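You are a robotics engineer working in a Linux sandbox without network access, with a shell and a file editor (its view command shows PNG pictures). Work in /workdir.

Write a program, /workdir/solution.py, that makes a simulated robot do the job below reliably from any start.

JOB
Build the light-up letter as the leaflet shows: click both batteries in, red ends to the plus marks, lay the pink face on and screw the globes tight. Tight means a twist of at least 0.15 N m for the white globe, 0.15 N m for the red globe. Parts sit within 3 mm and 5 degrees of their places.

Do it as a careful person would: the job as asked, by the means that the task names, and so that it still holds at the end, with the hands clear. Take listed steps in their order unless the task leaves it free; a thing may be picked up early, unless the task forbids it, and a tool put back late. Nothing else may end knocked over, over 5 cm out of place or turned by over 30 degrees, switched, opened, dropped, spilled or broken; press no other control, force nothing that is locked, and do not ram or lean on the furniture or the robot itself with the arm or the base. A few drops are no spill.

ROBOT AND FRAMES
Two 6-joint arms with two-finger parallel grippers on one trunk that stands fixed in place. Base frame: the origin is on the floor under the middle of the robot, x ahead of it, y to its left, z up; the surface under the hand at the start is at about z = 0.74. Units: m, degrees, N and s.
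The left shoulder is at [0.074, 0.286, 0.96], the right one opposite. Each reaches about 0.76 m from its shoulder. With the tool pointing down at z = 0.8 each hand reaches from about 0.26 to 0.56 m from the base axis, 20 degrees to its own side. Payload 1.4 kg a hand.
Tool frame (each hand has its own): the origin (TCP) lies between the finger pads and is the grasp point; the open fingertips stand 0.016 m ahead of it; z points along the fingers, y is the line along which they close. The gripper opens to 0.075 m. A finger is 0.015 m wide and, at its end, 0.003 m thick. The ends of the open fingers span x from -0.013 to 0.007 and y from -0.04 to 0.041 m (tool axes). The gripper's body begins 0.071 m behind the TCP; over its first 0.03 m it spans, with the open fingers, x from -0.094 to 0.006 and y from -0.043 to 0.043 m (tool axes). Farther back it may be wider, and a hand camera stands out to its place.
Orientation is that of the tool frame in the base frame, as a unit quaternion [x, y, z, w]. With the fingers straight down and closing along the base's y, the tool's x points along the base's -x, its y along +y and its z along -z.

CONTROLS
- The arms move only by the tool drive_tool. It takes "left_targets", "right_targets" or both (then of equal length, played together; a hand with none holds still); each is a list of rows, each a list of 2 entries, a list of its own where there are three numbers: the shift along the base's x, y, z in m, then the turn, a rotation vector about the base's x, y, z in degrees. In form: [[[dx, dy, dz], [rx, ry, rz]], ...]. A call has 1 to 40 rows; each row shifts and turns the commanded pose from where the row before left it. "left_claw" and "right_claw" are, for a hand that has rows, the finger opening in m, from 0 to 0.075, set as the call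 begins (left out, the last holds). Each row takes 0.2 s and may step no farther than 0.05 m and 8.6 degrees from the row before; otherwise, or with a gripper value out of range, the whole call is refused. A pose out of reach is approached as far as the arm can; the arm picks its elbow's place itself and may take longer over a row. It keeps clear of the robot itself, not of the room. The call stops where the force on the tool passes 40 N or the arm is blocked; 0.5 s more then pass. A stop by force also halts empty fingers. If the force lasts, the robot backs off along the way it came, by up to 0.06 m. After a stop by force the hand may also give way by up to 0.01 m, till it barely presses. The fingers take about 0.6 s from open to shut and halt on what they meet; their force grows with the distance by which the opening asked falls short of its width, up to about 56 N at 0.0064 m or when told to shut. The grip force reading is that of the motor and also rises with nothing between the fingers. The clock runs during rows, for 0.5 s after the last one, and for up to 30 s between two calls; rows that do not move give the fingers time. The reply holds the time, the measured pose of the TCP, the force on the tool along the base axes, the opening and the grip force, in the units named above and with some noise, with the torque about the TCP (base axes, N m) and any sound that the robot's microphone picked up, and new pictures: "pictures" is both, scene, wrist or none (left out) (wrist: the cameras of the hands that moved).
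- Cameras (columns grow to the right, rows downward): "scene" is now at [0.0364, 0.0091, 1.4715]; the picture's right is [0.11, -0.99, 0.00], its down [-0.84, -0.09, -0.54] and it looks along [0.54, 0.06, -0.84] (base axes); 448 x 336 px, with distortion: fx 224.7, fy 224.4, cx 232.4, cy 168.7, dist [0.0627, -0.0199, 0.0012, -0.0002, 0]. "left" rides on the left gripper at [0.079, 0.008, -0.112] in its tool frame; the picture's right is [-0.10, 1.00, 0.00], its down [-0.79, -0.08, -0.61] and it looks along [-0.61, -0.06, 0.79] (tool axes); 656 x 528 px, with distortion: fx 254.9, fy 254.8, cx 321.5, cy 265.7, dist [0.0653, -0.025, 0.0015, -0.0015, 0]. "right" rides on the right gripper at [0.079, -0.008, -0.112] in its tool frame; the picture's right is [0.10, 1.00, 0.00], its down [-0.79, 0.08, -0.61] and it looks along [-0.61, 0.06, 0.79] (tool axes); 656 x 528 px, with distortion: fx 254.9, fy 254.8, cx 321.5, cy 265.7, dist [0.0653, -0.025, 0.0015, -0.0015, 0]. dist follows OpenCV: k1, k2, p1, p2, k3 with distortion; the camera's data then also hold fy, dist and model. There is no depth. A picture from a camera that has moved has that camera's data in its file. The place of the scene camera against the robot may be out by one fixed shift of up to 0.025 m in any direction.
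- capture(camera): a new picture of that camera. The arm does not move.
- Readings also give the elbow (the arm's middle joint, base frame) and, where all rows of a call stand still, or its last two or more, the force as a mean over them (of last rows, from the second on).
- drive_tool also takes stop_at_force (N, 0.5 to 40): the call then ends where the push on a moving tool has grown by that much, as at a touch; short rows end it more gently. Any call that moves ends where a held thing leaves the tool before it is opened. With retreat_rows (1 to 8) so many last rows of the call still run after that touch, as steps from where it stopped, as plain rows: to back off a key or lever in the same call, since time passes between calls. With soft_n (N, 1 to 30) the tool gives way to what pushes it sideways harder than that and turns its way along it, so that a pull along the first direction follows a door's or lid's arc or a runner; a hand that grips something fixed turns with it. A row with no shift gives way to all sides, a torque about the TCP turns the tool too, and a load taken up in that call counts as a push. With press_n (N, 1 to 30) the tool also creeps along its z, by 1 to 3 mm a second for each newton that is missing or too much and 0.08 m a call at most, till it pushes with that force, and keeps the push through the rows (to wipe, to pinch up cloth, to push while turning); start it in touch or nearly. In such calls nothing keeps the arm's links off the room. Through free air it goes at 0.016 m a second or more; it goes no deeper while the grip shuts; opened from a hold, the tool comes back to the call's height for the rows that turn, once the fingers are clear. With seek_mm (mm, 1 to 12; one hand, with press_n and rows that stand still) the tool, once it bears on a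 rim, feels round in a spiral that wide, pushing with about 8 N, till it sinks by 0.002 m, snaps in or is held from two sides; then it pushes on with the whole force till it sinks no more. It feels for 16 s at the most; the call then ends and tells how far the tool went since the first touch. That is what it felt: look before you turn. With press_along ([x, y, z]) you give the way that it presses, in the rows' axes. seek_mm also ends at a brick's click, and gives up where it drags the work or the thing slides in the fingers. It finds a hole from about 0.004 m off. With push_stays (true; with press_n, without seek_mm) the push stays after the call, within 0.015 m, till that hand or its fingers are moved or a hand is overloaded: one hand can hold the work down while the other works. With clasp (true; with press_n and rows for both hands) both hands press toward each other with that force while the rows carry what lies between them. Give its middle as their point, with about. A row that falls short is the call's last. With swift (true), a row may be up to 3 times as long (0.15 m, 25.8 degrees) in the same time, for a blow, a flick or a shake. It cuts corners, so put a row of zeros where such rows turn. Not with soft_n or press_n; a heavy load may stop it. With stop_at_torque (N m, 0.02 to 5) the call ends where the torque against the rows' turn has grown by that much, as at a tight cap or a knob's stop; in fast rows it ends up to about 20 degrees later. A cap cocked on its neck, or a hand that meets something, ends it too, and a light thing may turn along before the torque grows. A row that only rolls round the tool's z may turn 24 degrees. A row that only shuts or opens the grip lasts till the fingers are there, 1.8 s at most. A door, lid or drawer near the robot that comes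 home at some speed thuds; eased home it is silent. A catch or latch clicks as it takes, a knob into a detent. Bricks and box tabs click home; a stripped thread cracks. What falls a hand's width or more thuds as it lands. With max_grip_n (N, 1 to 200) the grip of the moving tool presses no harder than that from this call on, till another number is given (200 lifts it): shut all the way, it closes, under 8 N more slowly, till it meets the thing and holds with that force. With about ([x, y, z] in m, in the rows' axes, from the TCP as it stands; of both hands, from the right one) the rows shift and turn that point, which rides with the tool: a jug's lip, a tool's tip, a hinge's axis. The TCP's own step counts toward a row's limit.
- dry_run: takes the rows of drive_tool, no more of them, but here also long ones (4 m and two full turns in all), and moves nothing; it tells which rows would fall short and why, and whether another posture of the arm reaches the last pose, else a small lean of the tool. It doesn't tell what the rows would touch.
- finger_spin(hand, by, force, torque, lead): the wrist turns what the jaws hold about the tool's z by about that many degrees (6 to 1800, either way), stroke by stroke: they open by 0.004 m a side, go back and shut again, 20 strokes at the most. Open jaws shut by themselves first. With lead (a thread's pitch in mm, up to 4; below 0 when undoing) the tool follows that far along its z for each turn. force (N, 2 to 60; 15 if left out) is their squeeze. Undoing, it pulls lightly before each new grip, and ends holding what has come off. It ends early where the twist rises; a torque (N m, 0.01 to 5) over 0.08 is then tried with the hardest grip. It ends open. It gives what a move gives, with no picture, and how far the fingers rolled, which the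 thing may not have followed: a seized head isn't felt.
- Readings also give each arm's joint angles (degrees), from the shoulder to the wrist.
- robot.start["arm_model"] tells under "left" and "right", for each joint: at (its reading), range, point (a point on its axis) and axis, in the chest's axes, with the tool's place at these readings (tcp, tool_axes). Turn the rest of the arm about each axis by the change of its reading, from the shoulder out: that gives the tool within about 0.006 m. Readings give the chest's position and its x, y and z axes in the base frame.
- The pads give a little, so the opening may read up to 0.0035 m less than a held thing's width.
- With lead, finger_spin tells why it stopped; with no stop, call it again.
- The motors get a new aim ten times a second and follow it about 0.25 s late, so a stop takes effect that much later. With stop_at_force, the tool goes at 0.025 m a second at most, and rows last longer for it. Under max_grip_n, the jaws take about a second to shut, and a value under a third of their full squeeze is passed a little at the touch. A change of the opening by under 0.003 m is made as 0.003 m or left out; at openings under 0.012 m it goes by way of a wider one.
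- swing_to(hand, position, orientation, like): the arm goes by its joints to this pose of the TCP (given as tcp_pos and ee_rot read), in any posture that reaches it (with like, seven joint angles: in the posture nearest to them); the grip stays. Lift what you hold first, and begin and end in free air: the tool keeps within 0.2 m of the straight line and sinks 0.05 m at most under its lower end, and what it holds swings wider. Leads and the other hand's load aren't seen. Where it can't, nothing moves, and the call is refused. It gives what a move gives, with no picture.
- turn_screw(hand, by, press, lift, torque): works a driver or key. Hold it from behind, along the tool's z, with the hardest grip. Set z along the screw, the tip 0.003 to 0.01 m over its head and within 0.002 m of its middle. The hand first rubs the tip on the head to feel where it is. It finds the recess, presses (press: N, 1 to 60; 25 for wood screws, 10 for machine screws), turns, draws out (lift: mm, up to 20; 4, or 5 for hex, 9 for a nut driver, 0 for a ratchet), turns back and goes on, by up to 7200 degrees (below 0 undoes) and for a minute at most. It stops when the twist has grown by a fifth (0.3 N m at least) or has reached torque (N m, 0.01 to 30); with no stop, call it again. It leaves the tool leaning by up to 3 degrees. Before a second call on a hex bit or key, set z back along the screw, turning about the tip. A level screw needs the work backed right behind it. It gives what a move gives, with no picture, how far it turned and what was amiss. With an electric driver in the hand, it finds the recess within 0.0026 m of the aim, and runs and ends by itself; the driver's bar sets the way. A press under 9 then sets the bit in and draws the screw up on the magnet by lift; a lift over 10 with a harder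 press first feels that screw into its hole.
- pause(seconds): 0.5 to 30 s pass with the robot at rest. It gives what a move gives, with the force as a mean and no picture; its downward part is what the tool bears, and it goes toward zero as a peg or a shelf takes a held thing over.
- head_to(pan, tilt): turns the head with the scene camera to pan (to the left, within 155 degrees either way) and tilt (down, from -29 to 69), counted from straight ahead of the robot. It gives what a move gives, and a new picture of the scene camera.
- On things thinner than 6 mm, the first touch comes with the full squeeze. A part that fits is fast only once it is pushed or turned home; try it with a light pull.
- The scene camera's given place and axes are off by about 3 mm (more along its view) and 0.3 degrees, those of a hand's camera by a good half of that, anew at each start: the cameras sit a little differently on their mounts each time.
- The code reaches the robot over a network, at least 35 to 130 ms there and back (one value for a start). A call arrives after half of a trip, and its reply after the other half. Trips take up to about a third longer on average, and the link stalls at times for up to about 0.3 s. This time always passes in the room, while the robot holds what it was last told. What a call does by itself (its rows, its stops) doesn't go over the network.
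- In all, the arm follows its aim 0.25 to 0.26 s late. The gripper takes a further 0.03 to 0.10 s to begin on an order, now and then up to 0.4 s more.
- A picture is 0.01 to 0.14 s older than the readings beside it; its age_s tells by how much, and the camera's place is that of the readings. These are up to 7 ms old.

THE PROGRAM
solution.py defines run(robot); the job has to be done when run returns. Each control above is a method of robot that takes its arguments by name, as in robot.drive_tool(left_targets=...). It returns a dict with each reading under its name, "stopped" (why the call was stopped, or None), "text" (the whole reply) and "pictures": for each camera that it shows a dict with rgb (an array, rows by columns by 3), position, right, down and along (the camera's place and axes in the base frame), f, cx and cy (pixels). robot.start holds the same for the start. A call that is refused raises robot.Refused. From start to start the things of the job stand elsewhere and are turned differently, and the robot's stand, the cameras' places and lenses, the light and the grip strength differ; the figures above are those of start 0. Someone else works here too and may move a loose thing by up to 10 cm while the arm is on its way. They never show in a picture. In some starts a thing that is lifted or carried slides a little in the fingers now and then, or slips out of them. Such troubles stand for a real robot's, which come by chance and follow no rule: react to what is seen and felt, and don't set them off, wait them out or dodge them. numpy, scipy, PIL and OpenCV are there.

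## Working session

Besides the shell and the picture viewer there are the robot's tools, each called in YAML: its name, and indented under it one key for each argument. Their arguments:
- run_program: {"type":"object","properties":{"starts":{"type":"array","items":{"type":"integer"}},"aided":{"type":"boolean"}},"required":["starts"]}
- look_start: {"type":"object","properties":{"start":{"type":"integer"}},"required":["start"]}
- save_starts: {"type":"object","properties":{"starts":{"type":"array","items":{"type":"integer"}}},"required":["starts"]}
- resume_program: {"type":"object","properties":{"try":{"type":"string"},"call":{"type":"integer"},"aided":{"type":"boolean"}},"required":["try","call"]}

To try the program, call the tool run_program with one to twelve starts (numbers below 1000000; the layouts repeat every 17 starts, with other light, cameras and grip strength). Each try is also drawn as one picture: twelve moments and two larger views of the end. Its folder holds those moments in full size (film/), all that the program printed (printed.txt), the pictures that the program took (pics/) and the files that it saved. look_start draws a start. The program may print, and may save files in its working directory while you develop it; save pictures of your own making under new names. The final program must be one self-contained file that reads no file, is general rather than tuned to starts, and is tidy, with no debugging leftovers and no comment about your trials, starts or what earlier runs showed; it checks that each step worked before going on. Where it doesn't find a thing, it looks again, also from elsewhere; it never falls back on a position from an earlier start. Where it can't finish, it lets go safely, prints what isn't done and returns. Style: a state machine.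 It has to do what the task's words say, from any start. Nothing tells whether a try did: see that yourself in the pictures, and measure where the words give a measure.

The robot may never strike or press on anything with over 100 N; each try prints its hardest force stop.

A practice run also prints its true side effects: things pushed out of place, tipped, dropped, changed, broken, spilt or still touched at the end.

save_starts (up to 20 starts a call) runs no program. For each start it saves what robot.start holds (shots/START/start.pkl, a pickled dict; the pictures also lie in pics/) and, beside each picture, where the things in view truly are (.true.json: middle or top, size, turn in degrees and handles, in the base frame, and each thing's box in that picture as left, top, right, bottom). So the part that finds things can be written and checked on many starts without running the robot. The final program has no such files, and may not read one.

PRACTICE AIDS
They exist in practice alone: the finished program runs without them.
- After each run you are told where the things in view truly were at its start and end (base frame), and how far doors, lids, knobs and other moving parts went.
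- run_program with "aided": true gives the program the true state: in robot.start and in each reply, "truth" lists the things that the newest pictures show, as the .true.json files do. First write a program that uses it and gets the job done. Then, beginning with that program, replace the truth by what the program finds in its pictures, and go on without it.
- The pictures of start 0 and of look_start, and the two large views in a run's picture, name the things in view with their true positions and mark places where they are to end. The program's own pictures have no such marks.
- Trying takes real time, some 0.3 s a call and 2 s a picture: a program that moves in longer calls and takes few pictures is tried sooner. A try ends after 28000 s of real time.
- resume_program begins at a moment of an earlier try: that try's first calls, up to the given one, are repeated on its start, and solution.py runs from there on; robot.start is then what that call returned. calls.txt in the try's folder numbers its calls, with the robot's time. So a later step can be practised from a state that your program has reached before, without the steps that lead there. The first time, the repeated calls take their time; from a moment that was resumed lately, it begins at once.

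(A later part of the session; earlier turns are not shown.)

```bash
cd /workdir; cat src/h_*.py; cat src/a_*.py
```

```text
# ---------------------------------------------------------------- planning

LEANS = np.array([0, 10, 20, 30, 38, 45]) * DEG
OPENINGS = {"cell": 0.034, "face": 0.075, "white": 0.055, "red": 0.055}      # to take a part
PARTINGS = {"cell": 0.024, "face": 0.068, "white": 0.046, "red": 0.046}      # to let go of it
WIDTHS = {"cell": 0.0135, "face": 0.0535, "white": 0.0325, "red": 0.0325}    # as read when held
HOVERS = {"cell": 0.012, "face": 0.012, "white": 0.030, "red": 0.030}        # fingers clear of it
CELL_GRIPS = ((0, 0), (3, -0.011), (3, 0.011))                               # cost, place along it
# Grips on the face whose closing line passes near its centre of mass: cost, place, bearing.
FACE_GRIPS = ((0, (0.030, -0.052), 0), (1, (0.016, -0.052), 0), (2, (-0.0415, 0.0313), 53))
FACE_DEPTHS = ((0, 0.008), (1, 0.005), (2, 0.0025))                          # cost, reach below its middle
FACE_SPOTS = np.c_[(POSTS[1:] + POSTS[:-1]) / 2, np.full(4, FACE_THICK)]     # to press on, between the holes
GLOBE_IN_HAND = np.array([0, 0, 0.003])
CELL_SEAT, GLOBE_START, GLOBE_SEAT = 0.0148, 0.0625, 0.0560                  # heights of their middles
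CELL_TILT = 10 * DEG                                                         # a battery goes in blue end first
SPARE_SPOTS = ((0.085, 0.045), (0.0, 0.14), (0.0, -0.125))                   # bare places on the board
BACKDROP = BOARD[1] + 0.03                                                   # the leaflet leans back from here


def hand_shape(arm, width):
    """Points on the fingers, the gripper's body and the camera, each with the room it needs below."""
    points = []
    for side in (-1, 1):
        corners = finger_outline(width, side)
        rim = np.vstack([line(a, b, 6, 0)[:, :3] for a, b in zip(corners, corners[1:])])
        points += [np.c_[rim + [0, side * y, 0], np.zeros(len(rim))] for y in (0, 0.004)]
    body = lattice(((-0.044, 0), (0.051, 0.046)), -0.071, 0.01).reshape(-1, 3)
    camera = [apply(arm.mount, lattice(((0, 0), (0.022, 0.022)), z, 0.0105).reshape(-1, 3)) for z in (0.004, -0.022)]
    bulk = np.vstack([body] + camera)
    return np.vstack(points + [np.c_[bulk, np.full(len(bulk), 0.008)]])


def has_room(relief, shape, tool):
    points = apply(tool, shape[:, :3])
    return (points @ [1, 0, -0.2]).max() < BACKDROP and (points[:, 2] - shape[:, 3] > relief.at(points)).all()


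def pinch(point, bearing, lean, depth=0.004):
    """The tool pose whose pads are centred on a point and reach this far below it."""
    ahead, _, height = (FINGER @ tool_axes(0, lean).T).T
    tip = height.argmin()
    level = height[tip] + depth
    middle = (np.interp(level, height[tip::-1], ahead[tip::-1]) + np.interp(level, height[tip:], ahead[tip:])) / 2
    return pose_of(point - rot(UP * bearing) @ [middle, 0, level], tool_axes(bearing, lean))


def clasp(middle, bearing, lean):
    """The tool pose that holds a globe."""
    axes = tool_axes(bearing, lean)
    return pose_of(middle - axes @ GLOBE_IN_HAND, axes)


def grips(arm, part):
    """Tool poses that take a part where it lies, each with a cost, the best first."""
    middle, outward, options = part.pose[:3, 3], arm.outward(part.pose[:3, 3]), []
    for lean in LEANS:
        if part.kind == "cell":
            options += [(cost, pinch(apply(part.pose, [along, 0, 0]), heading(part.pose) + flip, lean))
                        for cost, along in CELL_GRIPS for flip in (0, np.pi)]
        elif part.kind == "face":
            options += [(cost + more, part.pose @ pinch(np.r_[place, FACE_THICK / 2], way * DEG + flip, lean, depth))
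                        for cost, place, way in FACE_GRIPS for more, depth in FACE_DEPTHS for flip in (0, np.pi)]
        else:
            options += [(0, clasp(middle, outward + turn * DEG, lean)) for turn in (0, -25, 25, -55, 55, -90, 90)]
    costs = [cost + abs(lean_of(tool) / DEG - 12) / 10 + abs(wrap(bearing_of(tool) - outward)) for cost, tool in options]
    return sorted(zip(costs, (tool for _, tool in options)), key=lambda option: option[0])


def strain(arm, tool, rise):
    """The cost of the arm's posture at a pose; infinite if it cannot come down to it."""
    joints = arm.solve(tool, margin=5 * DEG)
    if joints is None or arm.solve(raised(tool, rise), joints, 4 * DEG) is None:
        return np.inf
    return max(0, 50 - joints[2] / DEG) / 12 + abs(joints[5]) / 2


def sweep(arm, tool, middle, relief, most=110 * DEG):
    """The least and the greatest bearing to which the tool can be spun about a post."""
    shape, outward, ends = hand_shape(arm, PARTINGS["white"]), arm.outward(middle), []
    for way in (-1, 1):
        joints, end = None, None
        for bearing in outward + way * np.arange(0, most, 6 * DEG):
            pose = spun(tool, middle, bearing - bearing_of(tool))
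            joints = arm.solve(pose, joints, 6 * DEG)
            if joints is None or not has_room(relief, shape, pose):
                break
            end = bearing
        ends.append(end)
    return (outward, outward) if None in ends else tuple(ends)


def cheapest(options, complaint):
    """The rest of that option whose first entry is the least."""
    best = min(options, key=lambda option: option[0], default=[np.inf])
    if best[0] == np.inf:
        raise Setback(complaint)
    return best[1:]


class Plan:
    """How one arm is to take a part and where it is to put it."""

    def __init__(self, cost, arm, part, grip, opening, goal, seat):
        self.cost, self.arm, self.part, self.opening, self.goal, self.seat = cost, arm, part, opening, goal, seat
        self.grip = inverse(part.pose) @ grip                 # the tool's pose in the part's frame
        self.failed = False


class Planner(Bench):
    """Chooses arms, grips and places."""

    def __init__(self, robot):
        super().__init__(robot)
        self.mishaps = []                                     # the arm and its tool's pose at each recent setback

    def stigma(self, arm, tool):
        """The cost of holding the tool much as it was held when something went wrong."""
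        return 2 * sum(other is arm and abs(lean_of(pose) - lean_of(tool)) < 5 * DEG for other, pose in self.mishaps)

    def seat_pose(self, kind, seat):
        if kind == "face":
            return pose_of(UP * FACE_SEAT)
        if kind == "cell":
            return pose_of(np.r_[HOLDERS[seat], CELL_SEAT], rot(UP * np.arccos(self.plus_ends[seat])))
        return pose_of(np.r_[POSTS[seat], GLOBE_START])

    def feasible_grips(self, arm, part):
        relief, options = self.relief(without=part), []
        shut = hand_shape(arm, WIDTHS[part.kind] - 0.003)
        wide, narrow = (np.vstack([shut, hand_shape(arm, widths[part.kind])]) for widths in (OPENINGS, PARTINGS))
        for cost, tool in grips(arm, part):
            cost += self.stigma(arm, tool)
            if has_room(relief, wide, tool):
                options.append((cost + strain(arm, tool, 0.04), tool, OPENINGS[part.kind]))
            elif has_room(relief, narrow, tool):
                options.append((cost + strain(arm, tool, 0.04) + 2, tool, PARTINGS[part.kind]))
        return sorted((option for option in options if option[0] < np.inf), key=lambda option: option[0])

    def placing(self, arm, part, grip, goal, relief):
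        """The cost of putting a part held like this at a goal, and the goal with its heading settled."""
        tool = goal @ inverse(part.pose) @ grip
        if part.kind in POST_COLOURS:
            low, high = sweep(arm, tool, goal[:3, 3], relief, 45 * DEG)
            if high - low < 20 * DEG:
                return np.inf, goal
            goal = spun(goal, goal[:3, 3], (low + 3 * high) / 4 - bearing_of(tool))
            tool = goal @ inverse(part.pose) @ grip
        tools = [tool]
        if part.kind == "cell":
            tools.append(goal @ pose_of(UP * 0.008, rot([0, -CELL_TILT, 0])) @ inverse(goal) @ tool)
        shape = hand_shape(arm, PARTINGS[part.kind])
        return max(strain(arm, tool, 0.04) if has_room(relief, shape, tool) else np.inf for tool in tools), goal

    def best_plan(self, part, options, goal, seat=None):
        best, relief = Plan(np.inf, None, part, part.pose, 0, goal, seat), self.relief(without=part)
        for arm, feasible in options.items():
            for cost, grip, opening in feasible:
                if cost < best.cost:
                    more, settled = self.placing(arm, part, grip, goal, relief)
                    if cost + more < best.cost:
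                        best = Plan(cost + more, arm, part, grip, opening, settled, seat)
        return best

    def next_plan(self, kind):
        """Shares the loose parts of a kind out among its free seats and gives the first move."""
        parts, seats = self.loose(kind), self.free_seats(kind)
        options = [{arm: self.feasible_grips(arm, part) for arm in self.arms.values()} for part in parts]
        plans = [[self.best_plan(part, feasible, self.seat_pose(kind, seat), seat)
                  for part, feasible in zip(parts, options)] for seat in seats]
        pairs = zip(*linear_sum_assignment([[min(plan.cost, 100) for plan in row] for row in plans]))
        for seat, part in pairs:
            if plans[seat][part].arm:
                return plans[seat][part]
        return self.relay_plan(parts, options)

    def relay_plan(self, parts, options):
        """A move to a clear spot of the board, for parts that no single grip brings to a seat."""
        self.mishaps.append((None, None))
        for part, feasible in zip(parts, options):
            relief = self.relief(without=part)
            for spot, turn in product(SPARE_SPOTS, (0, 90, -90)):
                goal = pose_of(np.r_[spot, RESTING[part.kind]], rot(UP * turn * DEG))
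                under = relief.at(apply(goal, 1.3 * np.vstack(part.hulls())))
                if np.abs(under).max() < 0.001 and np.abs(gap(part.pose, goal)).max() > 0.03:
                    plan = self.best_plan(part, feasible, goal)
                    if plan.arm and len(self.mishaps) < PATIENCE:
                        return plan
        raise Setback("no way was found to bring a part to its place")

    def screwing(self, globe):
        """The arm, the lean and the range of bearings that turn a globe best."""
        middle, relief, options = globe.pose[:3, 3], self.relief(without=globe), []
        most = max(92 - 24 * globe.attempts, 32) * DEG        # shorter strokes after each failure
        for arm in self.arms.values():
            for lean in LEANS:
                tool = clasp(middle, arm.outward(middle), lean)
                low, high = sweep(arm, tool, middle, relief, most)
                if high - low > 20 * DEG and strain(arm, tool, 0.03) < np.inf:
                    cost = low - high + 1.5 * lean + 0.6 * (arm is not self.arm) + self.stigma(arm, tool) / 2
                    options.append((cost, arm, lean, low, high))
        return cheapest(options, "a globe cannot be reached")

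    def poking(self, spot):
        """The arm and the tool pose with which the shut fingertips best touch a spot."""
        relief, options = self.relief(), []
        for arm in self.arms.values():
            for lean in LEANS:
                tool = pinch(spot, arm.outward(spot), lean, 0)
                if has_room(relief, hand_shape(arm, 0), raised(tool, 0.002)):
                    options.append((strain(arm, tool, 0.04) + 3 * lean + (arm is not self.arm), arm, tool))
        return cheapest(options, "a part cannot be pressed down")

"""Builds the light-up letter: batteries, face, white globes, red globes.

Everything is planned in the kit frame: its origin lies on the work board under
the middle of the J's bend, x runs along the stem and z points up.  Poses are
4 x 4 matrices, lengths metres and angles radians unless said otherwise.
"""
from itertools import product

import cv2
import numpy as np
from scipy.linalg import block_diag
from scipy.ndimage import gaussian_filter1d
from scipy.optimize import linear_sum_assignment
from scipy.spatial.transform import Rotation

# ---------------------------------------------------------------- the kit

BOARD = (-0.0977, 0.2011, 0.3797)          # near edge, far edge, half width
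BOARD_THICK = 0.009
# Blocks glued to the board (x from, x to, y from, y to, height): the shell's chocks and the face's rests.
BLOCKS = np.array([[29, 152, -91, -80, 6], [91, 152, -24, -13, 6], [-91, -80, -23, 23, 6], [-6, 22, 80, 91, 6],
                   [183, 194, -74, -30, 6], [112, 124, 186, 220, 9], [33, 45, 186, 220, 9],
                   [-42, -30, 205, 233, 9], [-38, -26, 280, 308, 9]]) / 1000
OUTER, INNER = 0.0791, 0.0248              # radii of the J's bend
STEM_END, HOOK_END = 0.1821, 0.0220
WALL, RIM = 0.0037, 0.0252
FACE_THICK, FACE_SEAT = 0.008, 0.0256
POSTS = np.array([[0.160, -0.052], [0.080, -0.052], [0.0, -0.052], [-0.052, 0.0], [0.0, 0.052]])
POST_COLOURS = ("white", "red", "white", "red", "white")    # as on the leaflet
THREAD_RADIUS, THREAD_TOP, POST_TOP = 0.005, 0.043, 0.049
HOLE_RADIUS = 0.00527
HOLDERS = np.array([[0.120, -0.052], [0.040, -0.052]])
BED, PLUS_OFFSET = 0.0073, 0.011
CELL_RADIUS, CELL_CAP = 0.0071, 0.0047                      # the cap is the bare end at its foot
CELL_FOOT, CELL_BAND, CELL_HEAD = -0.025, 0.0074, 0.0238    # blue from foot to band, then red
GLOBE_RADIUS, GLOBE_HEIGHT = 0.01675, 0.021                 # height of its middle over its foot

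# Outline of one finger (tool axes, y counted outward from the pad).
FINGER = np.array([[-45.79, 2.13, -29.72], [-17.64, 0.22, 1.28], [-4.95, 0.27, 15.63],
                   [5.57, 0.40, 15.92], [5.96, 2.85, 15.22], [6.17, 7.51, -11.99],
                   [6.01, 23.58, -49.97], [3.87, 25.14, -68.28]]) / 1000
FINGER_TIP = 0.016

UP = np.array([0.0, 0.0, 1.0])
DEG = np.pi / 180


# ---------------------------------------------------------------- geometry

def rot(vector):
    return cv2.Rodrigues(np.array(vector, float))[0]


def rotvec(matrix):
    return cv2.Rodrigues(np.ascontiguousarray(matrix[:3, :3]))[0].ravel()


def unit(vector):
    return vector / np.maximum(np.linalg.norm(vector, axis=-1, keepdims=True), 1e-12)


def wrap(angle):
    return (angle + np.pi) % (2 * np.pi) - np.pi


def pose_of(place=(0, 0, 0), axes=None):
    pose = np.eye(4)
    pose[:3, 3] = place
    if axes is not None:
        pose[:3, :3] = axes
    return pose


def inverse(pose):
    return pose_of(-pose[:3, :3].T @ pose[:3, 3], pose[:3, :3].T)


def apply(pose, points):
    return np.asarray(points) @ pose[:3, :3].T + pose[:3, 3]


def moved(pose, step):
    """Shifts a pose by step[:3] and turns it about its own origin by step[3:]."""
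    return pose_of(pose[:3, 3] + step[:3], rot(step[3:]) @ pose[:3, :3])


def gap(first, second):
    """The step that takes the first pose to the second."""
    return np.r_[second[:3, 3] - first[:3, 3], rotvec(second[:3, :3] @ first[:3, :3].T)]


def raised(pose, height):
    return pose_of(pose[:3, 3] + UP * height, pose[:3, :3])


def spun(pose, middle, angle):
    """Turns a pose about the upright line through a point."""
    turn = rot(UP * angle)
    return pose_of(middle + turn @ (pose[:3, 3] - middle), turn @ pose[:3, :3])


def heading_of(vector):
    return np.arctan2(vector[1], vector[0])


def heading(pose):
    return heading_of(pose[:, 0])


def bearing_of(tool):
    return np.arctan2(-tool[0, 1], tool[1, 1])


def lean_of(tool):
    return np.arctan2(-tool[2, 0], -tool[2, 2])


def tool_axes(bearing, lean):
    """Fingers down, leaning forward along a bearing, closing level and across it."""
    return rot(UP * bearing) @ rot([0, -lean, 0]) @ np.diag([-1.0, 1.0, -1.0])


def spread(shift, turn, frame=np.eye(4)):
    """Information matrix of a pose known to within these sigmas (mm, degrees) along a frame's axes."""
    sigmas = np.r_[np.broadcast_to(shift, 3) / 1000, np.broadcast_to(turn, 3) * DEG]
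    axes = np.kron(np.eye(2), frame[:3, :3])
    return axes @ np.diag(sigmas ** -2.0) @ axes.T
```

```bash
cd /workdir; cat src/g_*.py; cat tmp/dev.py; cat tmp/sum.sh
```

```text
# ---------------------------------------------------------------- the bench

KINDS = ("cell", "face", "white", "red")                      # in the leaflet's order
NAMES = {"cell": "battery", "face": "face", "white": "white globe", "red": "red globe"}
RESTING = {"cell": CELL_RADIUS, "face": 0, "white": GLOBE_HEIGHT, "red": GLOBE_HEIGHT}    # height on a flat top
SIGHT = 0.42                                                  # a hand camera tells parts this far off

# How far a part may be from where it is thought to be (mm, degrees), and the edges that prove it.
LYING = {"cell": ((5, 5, 2), (0.1, 4, 8), 22), "face": ((5, 5, 8), (5, 5, 4), 60),
         "white": ((5, 5, 0.6), 0.1, 22), "red": ((5, 5, 0.6), 0.1, 22)}
HELD = {"cell": ((2, 0.3, 1.5), (0.3, 6, 0.3), 11), "face": (3, (2, 5, 2), 60),
        "white": ((1, 0.3, 1), 0.1, 15), "red": ((1, 0.3, 1), 0.1, 15)}


def seats_of(kind):
    if kind in POST_COLOURS:
        return [post for post, colour in enumerate(POST_COLOURS) if colour == kind]
    return list(range(len(HOLDERS) if kind == "cell" else 1))


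class Relief:
    """A height map of the kit in millimetre cells, to tell what hides what."""

    CORNER = np.array([-0.25, -0.55])

    def __init__(self):
        self.heights = np.full((600, 1100), -BOARD_THICK, np.float32)

    def fill(self, outline, height):
        cells = np.round((np.asarray(outline)[:, 1::-1] - self.CORNER[::-1]) * 8000).astype(np.int32)
        cv2.fillPoly(self.heights, [cells], float(height), shift=3)

    def disc(self, middle, radius, height):
        self.fill(arc([middle[0], middle[1], 0], radius, 0, 360, 20), height)

    def at(self, points):
        cells = np.round((points[..., :2] - self.CORNER) * 1000).astype(int)
        return self.heights[np.clip(cells[..., 0], 0, 599), np.clip(cells[..., 1], 0, 1099)]

    def shows(self, points, eye):
        rays = points[:, None] + unit(eye - points)[:, None] * np.arange(0.004, 0.11, 0.0012)[:, None]
        return ~(self.at(rays) > rays[..., 2] + 0.0004).any(1)


class Part:
    """A loose thing: its kind, its pose in the kit frame, and its seat once it is built in."""

    def __init__(self, kind, pose):
        self.kind, self.pose, self.seat = kind, pose, None
        self.in_hand = None                                   # its pose in the tool frame
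        self.turned, self.attempts, self.tight = 0.0, 0, False    # of a globe on its post

    def take_up(self, arm):
        """Notes it as held; the fingers centre what is round, and square a battery up."""
        self.in_hand, arm.load = inverse(arm.tool()) @ self.pose, self
        if self.kind != "face":
            self.in_hand[1, 3] = 0
        if self.kind == "cell":
            along = self.in_hand[:3, 0]
            self.in_hand[:3, :3] = rot(np.cross(along, unit(along * [1, 0, 1]))) @ self.in_hand[:3, :3]

    def hulls(self):
        """Convex pieces that cover it, in its own frame."""
        if self.kind == "face":
            ring = letter(0)[:, :3]
            stem, near = ring[:, 1] < 0, ring[:, 0] < 0.001
            pieces = (stem & ~near, stem & near, ~stem & near, ~stem & (ring[:, 0] > -0.005))
            return [np.vstack([ring[piece], ring[piece] + UP * FACE_THICK]) for piece in pieces]
        if self.kind == "cell":
            axes = ((0, 1, 0), (0, 0, 1))
            return [np.vstack([arc([x, 0, 0], CELL_RADIUS, 0, 360, 10, axes)[:, :3] for x in (CELL_FOOT, CELL_HEAD)])]
        rings = [arc(UP * np.sin(a) * GLOBE_RADIUS, np.cos(a) * GLOBE_RADIUS, 0, 360, 14)[:, :3]
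                 for a in np.arange(-75, 76, 25) * DEG]
        return [np.vstack(rings + [arc(-UP * GLOBE_HEIGHT, 0.008, 0, 360, 8)[:, :3]])]

    def edges(self, eye):
        if self.kind == "face":
            return face_edges(eye)
        if self.kind == "cell":
            return cell_edges(eye)
        return globe_edges(eye, RED if self.kind == "red" else ANY)


class Bench(Rig):
    """The robot together with what it knows of the kit."""

    def __init__(self, robot):
        super().__init__(robot)
        self.parts, self.plus_ends = [], [0, 0]
        self.arm = None                                       # the arm at work
        for arm in self.arms.values():
            self.calibrate_mount(arm)

    def loose(self, kind):
        return [part for part in self.parts if part.kind == kind and part.seat is None and part.in_hand is None]

    def seated(self, kind):
        return [part for part in self.parts if part.kind == kind and part.seat is not None]

    def slack_globes(self):
        return [globe for globe in self.seated("white") + self.seated("red") if not globe.tight]

    def due(self):
        """The kind of part that the leaflet asks for next."""
        return next((kind for kind in KINDS if self.free_seats(kind)), None)

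    def relief(self, without=None):
        relief = Relief()
        relief.fill(box(BOARD[0], BOARD[1], -BOARD[2], BOARD[2]), 0)
        for *sides, height in BLOCKS:
            relief.fill(box(*sides), height)
        relief.fill(letter(0), RIM)
        relief.fill(letter(0, WALL), 0.003)
        for post in POSTS:
            relief.disc(post, 0.008, RIM)
        lying = [part for part in self.parts if part is not without and part.in_hand is None]
        for part in lying:
            if part.kind == "face":
                outline = apply(part.pose, letter(FACE_THICK)[:, :3])
                relief.fill(outline, outline[:, 2].max())
        for post in POSTS:
            relief.disc(post, THREAD_RADIUS, THREAD_TOP)
            relief.disc(post, 0.0025, POST_TOP)
        for part in lying:
            if part.kind == "cell":
                outline = np.c_[box(CELL_FOOT, CELL_HEAD, -CELL_RADIUS, CELL_RADIUS), np.zeros(4)]
                relief.fill(apply(part.pose, outline), part.pose[2, 3] + 0.8 * CELL_RADIUS)
            elif part.kind != "face":
                for radius, height in ((1.0, 0.2), (0.85, 0.7), (0.55, 1.0)):
                    relief.disc(part.pose[:2, 3], radius * GLOBE_RADIUS, part.pose[2, 3] + height * GLOBE_RADIUS)
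        return relief

    def fixed_edges(self, eye, relief, board):
        """The edges in sight of the letter as it now stands, with or without those of the board."""
        parts = [foot_edges(eye)] + [board_edges(eye)] * board
        if self.seated("face"):
            lid = self.seated("face")[0].pose
            edges = face_edges(apply(inverse(lid), eye), holes=False)
            parts.append(np.c_[apply(lid, edges[:, :3]), edges[:, 3:]])
        else:
            full = [part.seat for part in self.seated("cell")]
            empty = [(HOLDERS[k], self.plus_ends[k]) for k in range(2) if k not in full]
            parts.append(open_shell_edges(eye, empty))
        edges = np.vstack(parts)
        return edges[relief.shows(edges[:, :3], eye)]

    def picture(self, arm):
        """The hand camera's view from where the arm stands, placed by the arm's readings."""
        for _ in range(3):
            before = arm.joints
            self.play(arm, pictures="wrist")
            if np.abs(arm.joints - before).max() < 1.0 * DEG:
                break
        view = View(self.reply["pictures"][arm.side])
        view.pose = arm.tool() @ arm.mount
        view.hide_hand(arm.tool(), arm.width)
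        return view

    def calibrate_mount(self, arm):
        """Finds how the camera truly sits on the hand, from the outline of the fingers."""
        view = View(self.robot.start["pictures"][arm.side])
        view.pose, anchor = arm.mount, pose_of(arm.mount[:3, 3])
        edges = finger_edges(arm.width) - np.r_[view.eye, np.zeros(6)]
        match = view.fit(lambda pose: edges, anchor, spread(3, 0.12), 10, 0.5)
        if match.holds(45, 0.65):
            arm.mount = anchor @ inverse(match.pose) @ arm.mount

    def register(self, view, doubt, board=True):
        """Fits the camera's pose to the kit's fixed edges."""
        anchor, relief = pose_of(view.eye), self.relief()

        def model(pose):
            eye = apply(anchor @ inverse(pose), view.eye)
            return self.fixed_edges(eye, relief, board) - np.r_[view.eye, np.zeros(6)]

        sigma = np.sqrt(np.diag(doubt))
        pixels = view.focal[0] * (sigma[:3].max() / view.eye[2] + sigma[3:].max())
        match = view.fit(model, anchor, np.linalg.inv(doubt), max(6, 2.5 * pixels), 1.5)
        match.pose = anchor @ inverse(match.pose) @ view.pose
        return match

    def register_anew(self, arm, view):
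        """Allows that the kit has shifted, and seeks it in the picture."""
        state, covariance = arm.state, arm.covariance
        arm.covariance = covariance + np.diag(np.r_[0.02, 0.02, 0.002, 3 * DEG, np.full(6, DEG), np.zeros(12)] ** 2)
        found = best_poses(seek_kit(view, 0, (np.zeros(2), (0.12, 0.12)), np.arange(-30, 31, 3) * DEG), 0.1, 2)
        for shift in [np.eye(4)] + found:
            kit = pose_of(state[:3], rot(UP * state[3])) @ shift
            arm.state = np.r_[kit[:3, 3], heading(kit), state[4:]]
            view.pose = arm.tool() @ arm.mount
            match = self.register(view, arm.camera_doubt())
            if match.holds(100, 0.7):
                return True, match
        arm.state, arm.covariance = state, covariance
        return False, None

    def look(self, arm):
        """Takes a picture and corrects the arm's idea of where it is."""
        view = self.picture(arm)
        hand = view.hidden.copy()
        if arm.load:
            for hull in arm.load.hulls():
                view.hide(apply(arm.tool() @ arm.load.in_hand, hull), 5)
        arm.loosen(0.001, 0.3 * DEG)                          # the shell has play in its chocks
        match = self.register(view, arm.camera_doubt(), board=False)
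        if not match.holds(70, 0.8):
            match = self.register(view, arm.camera_doubt())
        view.placed = match.holds(20, 0.6)
        if not view.placed and not arm.load:
            view.placed, match = self.register_anew(arm, view)
        if view.placed:
            arm.learn(match.pose, match.information)
            arm.placed = True
        view.pose = arm.tool() @ arm.mount
        view.hidden = hand
        return view

    def fit_part(self, view, part, pose, prior, reach=10):
        relief = self.relief(without=part)

        def model(pose):
            edges = part.edges(apply(inverse(pose), view.eye))
            return edges[relief.shows(apply(pose, edges[:, :3]), view.eye)]

        return view.fit(model, pose, prior, reach, 0.7, 0.6)

    def refit(self, view, part):
        """Sharpens the pose of a loose part.  Tells whether it is seen there."""
        shift, turn, inliers = LYING[part.kind]
        known = part in self.parts
        prior = spread(np.minimum(shift, 1.5) if known else shift, turn, part.pose)
        match = self.fit_part(view, part, part.pose, prior, 24 if part.kind == "face" and not known else 10)
        seen = match.holds(inliers, 0.55 if known else 0.63)
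        if seen:
            part.pose = match.pose
            if part.kind in POST_COLOURS:
                part.pose[2, 3] = GLOBE_HEIGHT
        return seen

    def refit_held(self, view, arm):
        """Finds how the part now sits in the fingers.  Tells whether it is seen there."""
        part, tool = arm.load, arm.tool()
        shift, turn, inliers = HELD[part.kind]
        pose, prior = tool @ part.in_hand, spread(shift, turn, tool)
        match = self.fit_part(view, part, pose, prior, 4)
        if match.share < 0.75:                                # it may have slid down
            prior = np.linalg.inv(np.linalg.inv(prior) + np.diag([0, 0, 0.004, 0, 0, 0]) ** 2)
            slid = max((self.fit_part(view, part, raised(pose, -drop), prior, reach)
                        for drop, reach in ((0, 16), (0.003, 6), (0.006, 6))), key=lambda other: other.inliers)
            match = slid if slid.inliers > 1.15 * match.inliers else match
        if match.holds(inliers, 0.55):
            part.in_hand = inverse(tool) @ match.pose
        return match.holds(inliers, 0.55)

    def globe_height(self, view, globe):
        """How high the middle of a globe stands on its post, or None if it is not seen there."""
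        match = self.fit_part(view, globe, globe.pose, spread((0.5, 0.5, 5), 0.1))
        return match.pose[2, 3] if match.holds(22, 0.55) else None

    def in_sight(self, view, part, share):
        points = apply(part.pose, np.vstack(part.hulls()))
        seen = view.sample(view.hidden, points[None])[1][0] & self.relief(without=part).shows(points, view.eye)
        return seen.mean() > share and np.linalg.norm(view.eye - part.pose[:3, 3]) < SIGHT

    def scan(self, view):
        """Brings the list of loose parts up to date with what a view shows."""
        if not self.seated("face"):
            self.plus_ends = [known or plus_end(view, holder) for known, holder in zip(self.plus_ends, HOLDERS)]
        hand = view.hidden.copy()
        for part in self.parts:
            if part.seat is not None or part.in_hand is not None:
                pose = part.pose if part.in_hand is None else self.arm.tool() @ part.in_hand
                for hull in part.hulls():
                    view.hide(apply(pose, hull), 3)
        for kind in KINDS:
            for part in self.loose(kind):
                if self.in_sight(view, part, 0.85) and not self.refit(view, part):
                    self.parts.remove(part)
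            for pose in seek_parts(view, kind) if self.free_seats(kind) else []:
                self.consider(view, Part(kind, pose))
        view.hidden = hand

    def consider(self, view, part):
        """Lists a newly sighted part, if it bears a closer look."""
        if part.kind == "face":
            part.pose = raised(part.pose, -FACE_THICK / 2)
        if part.kind == "white" and self.relief().at(part.pose[:3, 3]) > 0.001:
            return
        apart = {"cell": 0.013, "face": np.inf}.get(part.kind, 0.025)
        if any(np.linalg.norm(gap(other.pose, part.pose)[:2]) < apart for other in self.loose(part.kind)):
            return
        if self.in_sight(view, part, 0.7) and self.refit(view, part):
            self.parts.append(part)

    def free_seats(self, kind):
        taken = [part.seat for part in self.seated(kind)]
        return [seat for seat in seats_of(kind) if seat not in taken]


import os as _os, pickle as _pickle, sys as _sys, traceback as _tb
np.set_printoptions(precision=3,suppress=True,linewidth=200)
LOG=[]; VIEWS=[]
def mm(v): return str(np.round(np.asarray(v)*1e3,1).tolist()).replace(', ',' ')
def dg(v): return str(np.round(np.asarray(v)/DEG,1).tolist()).replace(', ',' ')
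def show(g): return '%s %s'%(mm(g[:3]),dg(g[3:]))
class Rec:
    def __init__(s,robot): s._r=robot; s.start=robot.start; s.Refused=robot.Refused; s.n=0; s.truth=robot.start.get('truth'); s.t=0; LOG.append(('start',{},s._slim(robot.start),0))
    def _slim(s,r):
        d=dict(r); d['pictures']={c:dict(p,rgb=cv2.imencode('.png',np.asarray(p['rgb']),[cv2.IMWRITE_PNG_COMPRESSION,1])[1]) for c,p in (r.get('pictures') or {}).items()}; return d
    def __getattr__(s,name):
        def f(**kw):
            r=getattr(s._r,name)(**kw); s.n+=1; LOG.append((name,kw,s._slim(r),s.n)); s.t=r.get('time_s',s.t)
            if r.get('truth') and r.get('pictures'): s.truth=r['truth']
            extra=[l for l in r['text'].split('\n') if ('reach' in l or not l.startswith(('time_s','left_','right_','chest','head pan','left joints','right joints','pictures'))) and l and l!='taken']
            if (extra and name!='capture') or r.get('stopped'): say('   [call %d t=%s]'%(s.n,r.get('time_s')),r.get('stopped'),extra)
            return r
        return f
_OUT=open('trace.txt','w')
def say(*a): print(*a,file=_OUT,flush=True)
def dump(): _pickle.dump(LOG,open('log.pkl','wb')); _pickle.dump(VIEWS,open('views.pkl','wb'))
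TRUE_NAMES={'cell':'batt','face':'face','white':'white','red':'red'}
def truth_of(b,kind,near):
    T=b.robot.truth or []
    sh=[t for t in (b.robot.start.get('truth') or [])+T if 'shell' in t['name']]
    if sh: truth_of.o=np.array(sh[-1]['centre'])-[.0515,0,.024]
    c=[t for t in T if TRUE_NAMES[kind] in t['name']]
    if not c or not hasattr(truth_of,'o'): return ''
    off={'face':[.0515,0,.004],'cell':[0,0,0]}.get(kind,[0,0,-.002])
    t=min(c,key=lambda t:np.linalg.norm(np.array(t['centre'])-truth_of.o-off-near))
    return 'true %s yaw %s tilt %s'%(mm(np.array(t['centre'])-truth_of.o-off),t['yaw'],t['tilt'])
def _wrap(cls,name,fn):
    old=getattr(cls,name)
    def f(s,*a,**k): return fn(old,s,*a,**k)
    f.__name__=name; setattr(cls,name,f)
def _reg(old,s,view,doubt,board=True):
    m=old(s,view,doubt,board); say('   look',s.robot.n,'B' if board else 'L',m.inliers,'%.2f'%m.share,show(gap(view.pose,m.pose))); return m
_wrap(Bench,'register',_reg)
def _look(old,s,arm):
    v=old(s,arm); VIEWS.append(dict(n=s.robot.n,side=arm.side,pose=v.pose,tool=arm.tool(),width=arm.width,placed=v.placed,truth=s.robot.truth,parts=[dict(p.__dict__) for p in s.parts],plus=list(s.plus_ends))); return v
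_wrap(Bench,'look',_look)
def _fit(old,s,view,part,pose,prior,reach=10):
    m=old(s,view,part,pose,prior,reach)
    if (s.plan and part is s.plan.part) or part.seat is not None or part not in s.parts or m.share<.55: say('     fit',part.kind,'held' if part.in_hand is not None else '',m.inliers,'%.2f'%m.share,'by',show(gap(pose,m.pose)),'at',mm(m.pose[:3,3]),dg(rotvec(m.pose)) if part.kind in('cell','face') else '',truth_of(s,part.kind,m.pose[:3,3]))
    return m
_wrap(Bench,'fit_part',_fit)
def _rep(tag):
    def fn(old,s,arm,*a,**k):
        n=s.robot.n; r=old(s,arm,*a,**k); t=arm.tool(); T=[x[0] if type(x) is tuple else x for x in a if type(x) is tuple or np.shape(x)==(4,4)]
        say('   ',tag,s.robot.n,'(%d)'%(s.robot.n-n),'err '+show(gap(T[-1],t)) if T else 'tcp '+mm(t[:3,3])+' b %.0f'%(bearing_of(t)/DEG),'load '+mm((t@arm.load.in_hand)[:3,3]) if arm.load else '','F',arm.force,'Mz',arm.moment[2],'w %.1f g %.0f'%(arm.width*1e3,arm.grip),'trail %.1f'%(r*1e3) if tag=='lift' else ''); return r
    return fn
for _n in('settle','descend','lift','press','work_fingers'): _wrap(Rig,_n,_rep(_n))
def checkpoint(b,state):
    d=dict(b.__dict__); r=d.pop('robot'); d.pop('reply'); d.pop('find_kit',None)
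    if _os.path.exists('state_%d.pkl'%r.n): return
    objs=list(b.arms.values())+b.parts+([b.plan,b.plan.part] if b.plan else [])
    class P(_pickle.Pickler):
        def reducer_override(s,o):
            if type(o).__name__ in('Arm','Part','Plan'): return (Blank,(type(o).__name__,),o.__dict__)
            return NotImplemented
    P(open('state_%d.pkl'%r.n,'wb')).dump((r.n,state,d,getattr(truth_of,'o',None)))
import types as _types
def Blank(name): c=globals()[name]; return c.__new__(c)
_m=_types.ModuleType('devblank'); _m.Blank=Blank; _sys.modules['devblank']=_m; Blank.__module__='devblank'
def _state(old,s):
    checkpoint(s,old.__name__)
    p=s.plan; say('==',old.__name__,s.robot.n,'t=%s'%s.robot.t,('%s%s %s lean %.0f b %.0f cost %.1f'%(p.part.kind,p.seat,p.arm.side,lean_of(p.part.pose@p.grip)/DEG,bearing_of(p.part.pose@p.grip)/DEG,p.cost)) if old.__name__=='approach' else '')
    try: return old(s)
    except Exception as e: say('!! ',repr(e)); raise
for _n in [n for n in('find_kit','survey','choose','make_plan','approach','pick','carry','click_in','lay_on','start_thread','screw','finish','search','recover','set_down','check_globe','give_up','check_battery','check_face','reach_globe','press_face','press_battery') if hasattr(Job,n)]: _wrap(Job,_n,_state)
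RESUME=STATE=None
def run(robot):
    try:
        if RESUME:
            n,state,d,o=_pickle.load(open(RESUME,'rb')); b=Job.__new__(Job); b.robot=Rec(robot); b.reply=robot.start; b.__dict__.update(d); b.robot.n=n
            if o is not None: truth_of.o=o
            if 'left_width' in robot.start: b.take(robot.start)
            if 'main' in globals(): return main(b)
            b.find_kit=getattr(b,STATE or state)
        else: b=Job(Rec(robot))
        b.run(); print('calls',b.robot.n,'pictures',len(VIEWS),'time',b.robot.t)
    except Exception as e: say('!!!! CRASH',_tb.format_exc()); print('CRASH',repr(e))
    finally: dump()
#!/bin/bash
cd /workdir; for d in runs/$(printf %03d $1)_*; do echo "#### $d"; grep -E "^== (appr|search|recover|give|finish|set_down)|!!|call" $d/trace.txt | grep -v "torque grew" | cut -c1-130; done
```

```bash
cd /workdir/tmp; sed -n 345,385p ../runs/037_start133/trace.txt | cut -c1-220; python3 lg.py 37_133 right 345 356 | cut -c1-220; cat lg.py
```

```text
   look 340 L 58 0.88 [-0.3 0.3 0.3] [0.0 0.0 0.0]
   look 340 B 79 0.81 [0.6 -0.1 0.2] [0.0 -0.0 0.0]
     fit red  52 0.87 by [0.2 0.2 -0.0] [0.0 0.0 0.0] at [67.5 -304.4 21.0]  true [67.5 -304.0 21.0] yaw -90.0 tilt 0
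    descend 342 (2) err [-0.9 0.1 -0.7] [0.2 0.1 -0.0]  F [-2.3 -0.1  0.2] Mz -0.01 w 55.3 g 0 
    work_fingers 343 (1) tcp [65.9 -304.3 22.3] b 13  F [-0.19  0.23  0.6 ] Mz -0.04 w 32.0 g 59 
    lift 344 (1) tcp [65.9 -304.0 39.4] b 13 load [67.4 -303.7 38.1] F [-1.  -0.4 -0.2] Mz -0.02 w 32.0 g 59 trail 0.9
== carry 344 t=741.5 
   look 347 L 98 0.90 [0.1 -2.3 -1.8] [-0.2 0.1 -0.5]
     fit red held 31 1.00 by [0.1 0.1 -0.0] [0.0 0.0 0.0] at [-48.2 -2.0 119.6]  true [-47.5 -3.0 119.0] yaw -33.0 tilt 1
    settle 348 (1) err [-0.3 0.3 -1.2] [0.2 0.0 0.0] load [-52.3 0.3 76.3] F [ 3.6  3.7 -0.5] Mz -0.01 w 32.0 g 59 
   look 349 L 92 0.95 [0.1 -0.4 -1.1] [0.0 0.1 -0.0]
     fit red held 30 0.97 by [-0.0 0.1 -0.1] [0.0 0.0 0.0] at [-51.8 -0.4 74.9]  true [-50.5 -2.0 75.0] yaw -32.0 tilt 0
== start_thread 349 t=750.7 
    press 350 (1) err [0.4 -1.3 -1.3] [-0.1 0.2 -0.0] load [-51.6 -1.3 61.2] F [4.2 4.8 1. ] Mz -0.05 w 32.0 g 59 
   look 351 L 77 0.93 [0.5 0.7 -0.0] [0.1 -0.1 0.1]
     fit red held 29 0.94 by [0.1 0.1 -0.1] [0.0 0.0 0.0] at [-52.0 0.2 61.0]  true [-51.5 -2.0 62.0] yaw -32.0 tilt 0
    press 352 (1) err [-5.7 -5.0 -11.8] [-1.5 2.1 0.5] load [-57.7 -5.1 50.6] F [3.8 4.4 2.4] Mz -0.01 w 32.0 g 59 
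    work_fingers 354 (1) tcp [-57.1 -2.4 54.5] b -14 load [-55.3 -2.9 53.0] F [-0.7  -1.08  0.55] Mz 0.03 w 46.0 g 0 
== reach_globe 354 t=760.3 
   look 357 L 15 0.21 [0.4 1.2 -0.1] [0.1 -0.0 0.1]
   look 357 B 38 0.44 [-0.2 0.4 0.1] [0.0 0.0 0.2]
   look 357 B 55 0.52 [12.2 19.2 -9.4] [-2.2 -0.0 -2.7]
   look 357 B 49 0.46 [12.0 17.5 -6.3] [-1.0 0.2 -6.7]
   look 357 B 39 0.53 [6.5 8.9 3.1] [0.4 -0.8 -4.8]
    settle 360 (3) err [1.1 -0.4 5.4] [-0.2 -0.5 0.2]  F [ 1.8 -1.1  4.7] Mz 0.0 w 46.1 g 0 
   look 361 L 10 0.17 [-0.5 3.6 0.6] [0.2 -0.0 -0.1]
   look 361 B 31 0.41 [-0.2 2.2 0.6] [0.0 0.0 0.2]
   look 361 B 47 0.51 [12.7 12.1 -4.6] [-1.0 0.5 -1.3]
   look 361 B 53 0.55 [12.0 17.0 -3.6] [-0.9 0.4 -6.5]
   look 361 B 38 0.60 [9.4 15.9 3.7] [0.5 -0.6 -7.8]
!!  Setback('the letter is not where it was')
== recover 361 t=777.4 
    work_fingers 362 (1) tcp [-51.1 0.0 101.8] b -31  F [-0.79  0.69 -0.03] Mz 0.0 w 58.2 g 0 
    lift 363 (1) tcp [-51.6 0.2 117.7] b -31  F [ 0.5  0.3 -1.6] Mz -0.03 w 58.2 g 0 trail 6.6
   look 365 L 17 0.25 [0.1 3.9 0.9] [0.1 -0.1 -0.2]
   look 365 B 34 0.40 [-1.4 3.8 1.2] [0.0 0.0 0.1]
   look 365 B 72 0.71 [15.4 32.7 -10.9] [-4.0 0.1 -5.8]
   look 365 B 44 0.43 [13.8 27.8 -8.8] [-2.6 0.0 -9.3]
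   look 365 B 35 0.56 [8.1 10.0 2.5] [0.3 -0.8 -5.1]
== choose 365 t=782.0 
== reach_globe 365 t=782.0 
345 6 {} 743.3 q [12.8 41.5 75.4 47.7 89.3 -2.3] lag [-0.1 -0.2 -0.5  0.7 -1.3 -0.8] miss [-0.2  2.2  4.1] F [ 5.4  1.1 -0.3] M [ 0.02  0.   -0.02] w 0.032 
346 11 {} 746.1 q [ 48.7  59.2  40.5  64.8  82.1 -22.7] lag [ 0.   2.6 -4.1  2.9 -1.  -0.8] miss [-2.3  1.5 -4.3] F [-5.7 -7.4 -1.6] M [ 0.08 -0.09 -0.02] w 0.032 
347 1 {'pictures': 'wrist'} 746.9 q [ 48.6  59.2  40.3  64.7  82.1 -22.7] lag [ 0.1  2.7 -3.9  3.  -1.  -0.9] miss [-3.3  0.8 -5.7] F [0.95 0.83 0.98] M [ 0.    0.03 -0.01] w 0.032 
348 12 {} 749.9 q [ 49.   60.   48.6  56.3  81.8 -22.9] lag [-0.1  1.8 -3.7  2.7 -0.9 -0.8] miss [-0.2  2.   1.1] F [ 3.6  3.7 -0.5] M [-0.03  0.03 -0.01] w 0.032 
349 1 {'pictures': 'wrist'} 750.7 q [ 49.   60.   48.6  56.3  81.8 -23. ] lag [-0.   1.7 -3.7  2.7 -0.9 -0.7] miss [-0.6  2.4  1.3] F [-0.67 -0.56 -0.78] M [-0.01  0.02  0.  ] w 0.032 
350 6 {} 752.6 q [ 48.9  60.9  49.9  54.4  81.9 -23. ] lag [ 0.1  2.8 -2.2  2.7 -0.7 -0.7] miss [ -7.   -4.6 -14.5] F [4.2 4.8 1. ] M [ 0.04 -0.08 -0.05] w 0.032 
351 1 {'pictures': 'wrist'} 753.4 q [ 49.   60.9  50.   54.4  81.9 -22.9] lag [-0.   2.8 -2.3  2.7 -0.7 -0.8] miss [ -6.1  -5.1 -14.3] F [0.37 0.8  3.15] M [ 0.04 -0.04  0.01] w 0.032 
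352 20 {} 758.0 q [ 51.2  73.3  27.1  77.  106.7  62. ] lag [ 0.  -2.2  6.1 -4.5 -0.5 -0.4] miss [-1.5  1.  -7.7] F [3.8 4.4 2.4] M [-0.02  0.   -0.01] w 0.032 
353 2 {} 759.3 q [ 51.1  72.2  26.2  75.5 106.6  61.8] lag [ 0.1 -0.7  4.5 -1.1 -0.8 -0.7] miss [ -9.4  -7.4 -13.2] F [3.7 4.4 2.7] M [-0.22  0.2  -0.06] w 0.032 
354 1 {'max_grip_n': 200, 'right_claw': 0.046} 760.3 q [ 51.2  73.2  26.7  76.6 106.7  61.9] lag [-0.  -1.7  3.9 -2.3 -0.9 -0.8] miss [-2.9 -0.4 -2. ] F [-0.7  -1.08  0.55] M [0.   0.02 0.03] w 0.046 
355 21 {} 765.3 q [-19.    3.1 103.4  68.5  86.6 -20.5] lag [-0.5  0.6 -0.3  0.8 -1.4 -1.5] miss [-1.1  1.3 -1. ] F [-1.8  1.4 -1. ] M [-0.04 -0.07 -0.05] w 0.046 
exec(open('off.py').read())
R=Run(sys.argv[1]); side=sys.argv[2]; lo,hi=int(sys.argv[3]),int(sys.argv[4])
a=Arm(R.start(),side); pose=a.aim.copy()
for name,kw,r,n in R.log[1:]:
    if name!='drive_tool' or side+'_targets' not in kw: continue
    for s,t in kw[side+'_targets']: pose=moved(pose,np.r_[s,np.array(t)*DEG])
    a.read(r); aim=a.joints.copy()
    for _ in range(8):
        p,J,_=a.chain(aim); aim=aim+np.linalg.solve(J,gap(p,pose))
    if lo<=n<=hi:
        print(n,len(kw[side+'_targets']),{k:v for k,v in kw.items() if 'targets' not in k},r['time_s'],'q',dg(a.joints),'lag',dg(aim-a.joints),'miss',mm(gap(a.chain(a.joints)[0],pose)[:3]),'F',a.force,'M',a.moment,'w',a.width,(r['stopped'] or '')[:50])
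        if len(sys.argv)>5 and n==int(sys.argv[5]): print(kw[side+'_targets']); print(r['text'])
    if r['stopped'] or 'out of reach' in r['text']: pose=a.chain(a.joints)[0]
```

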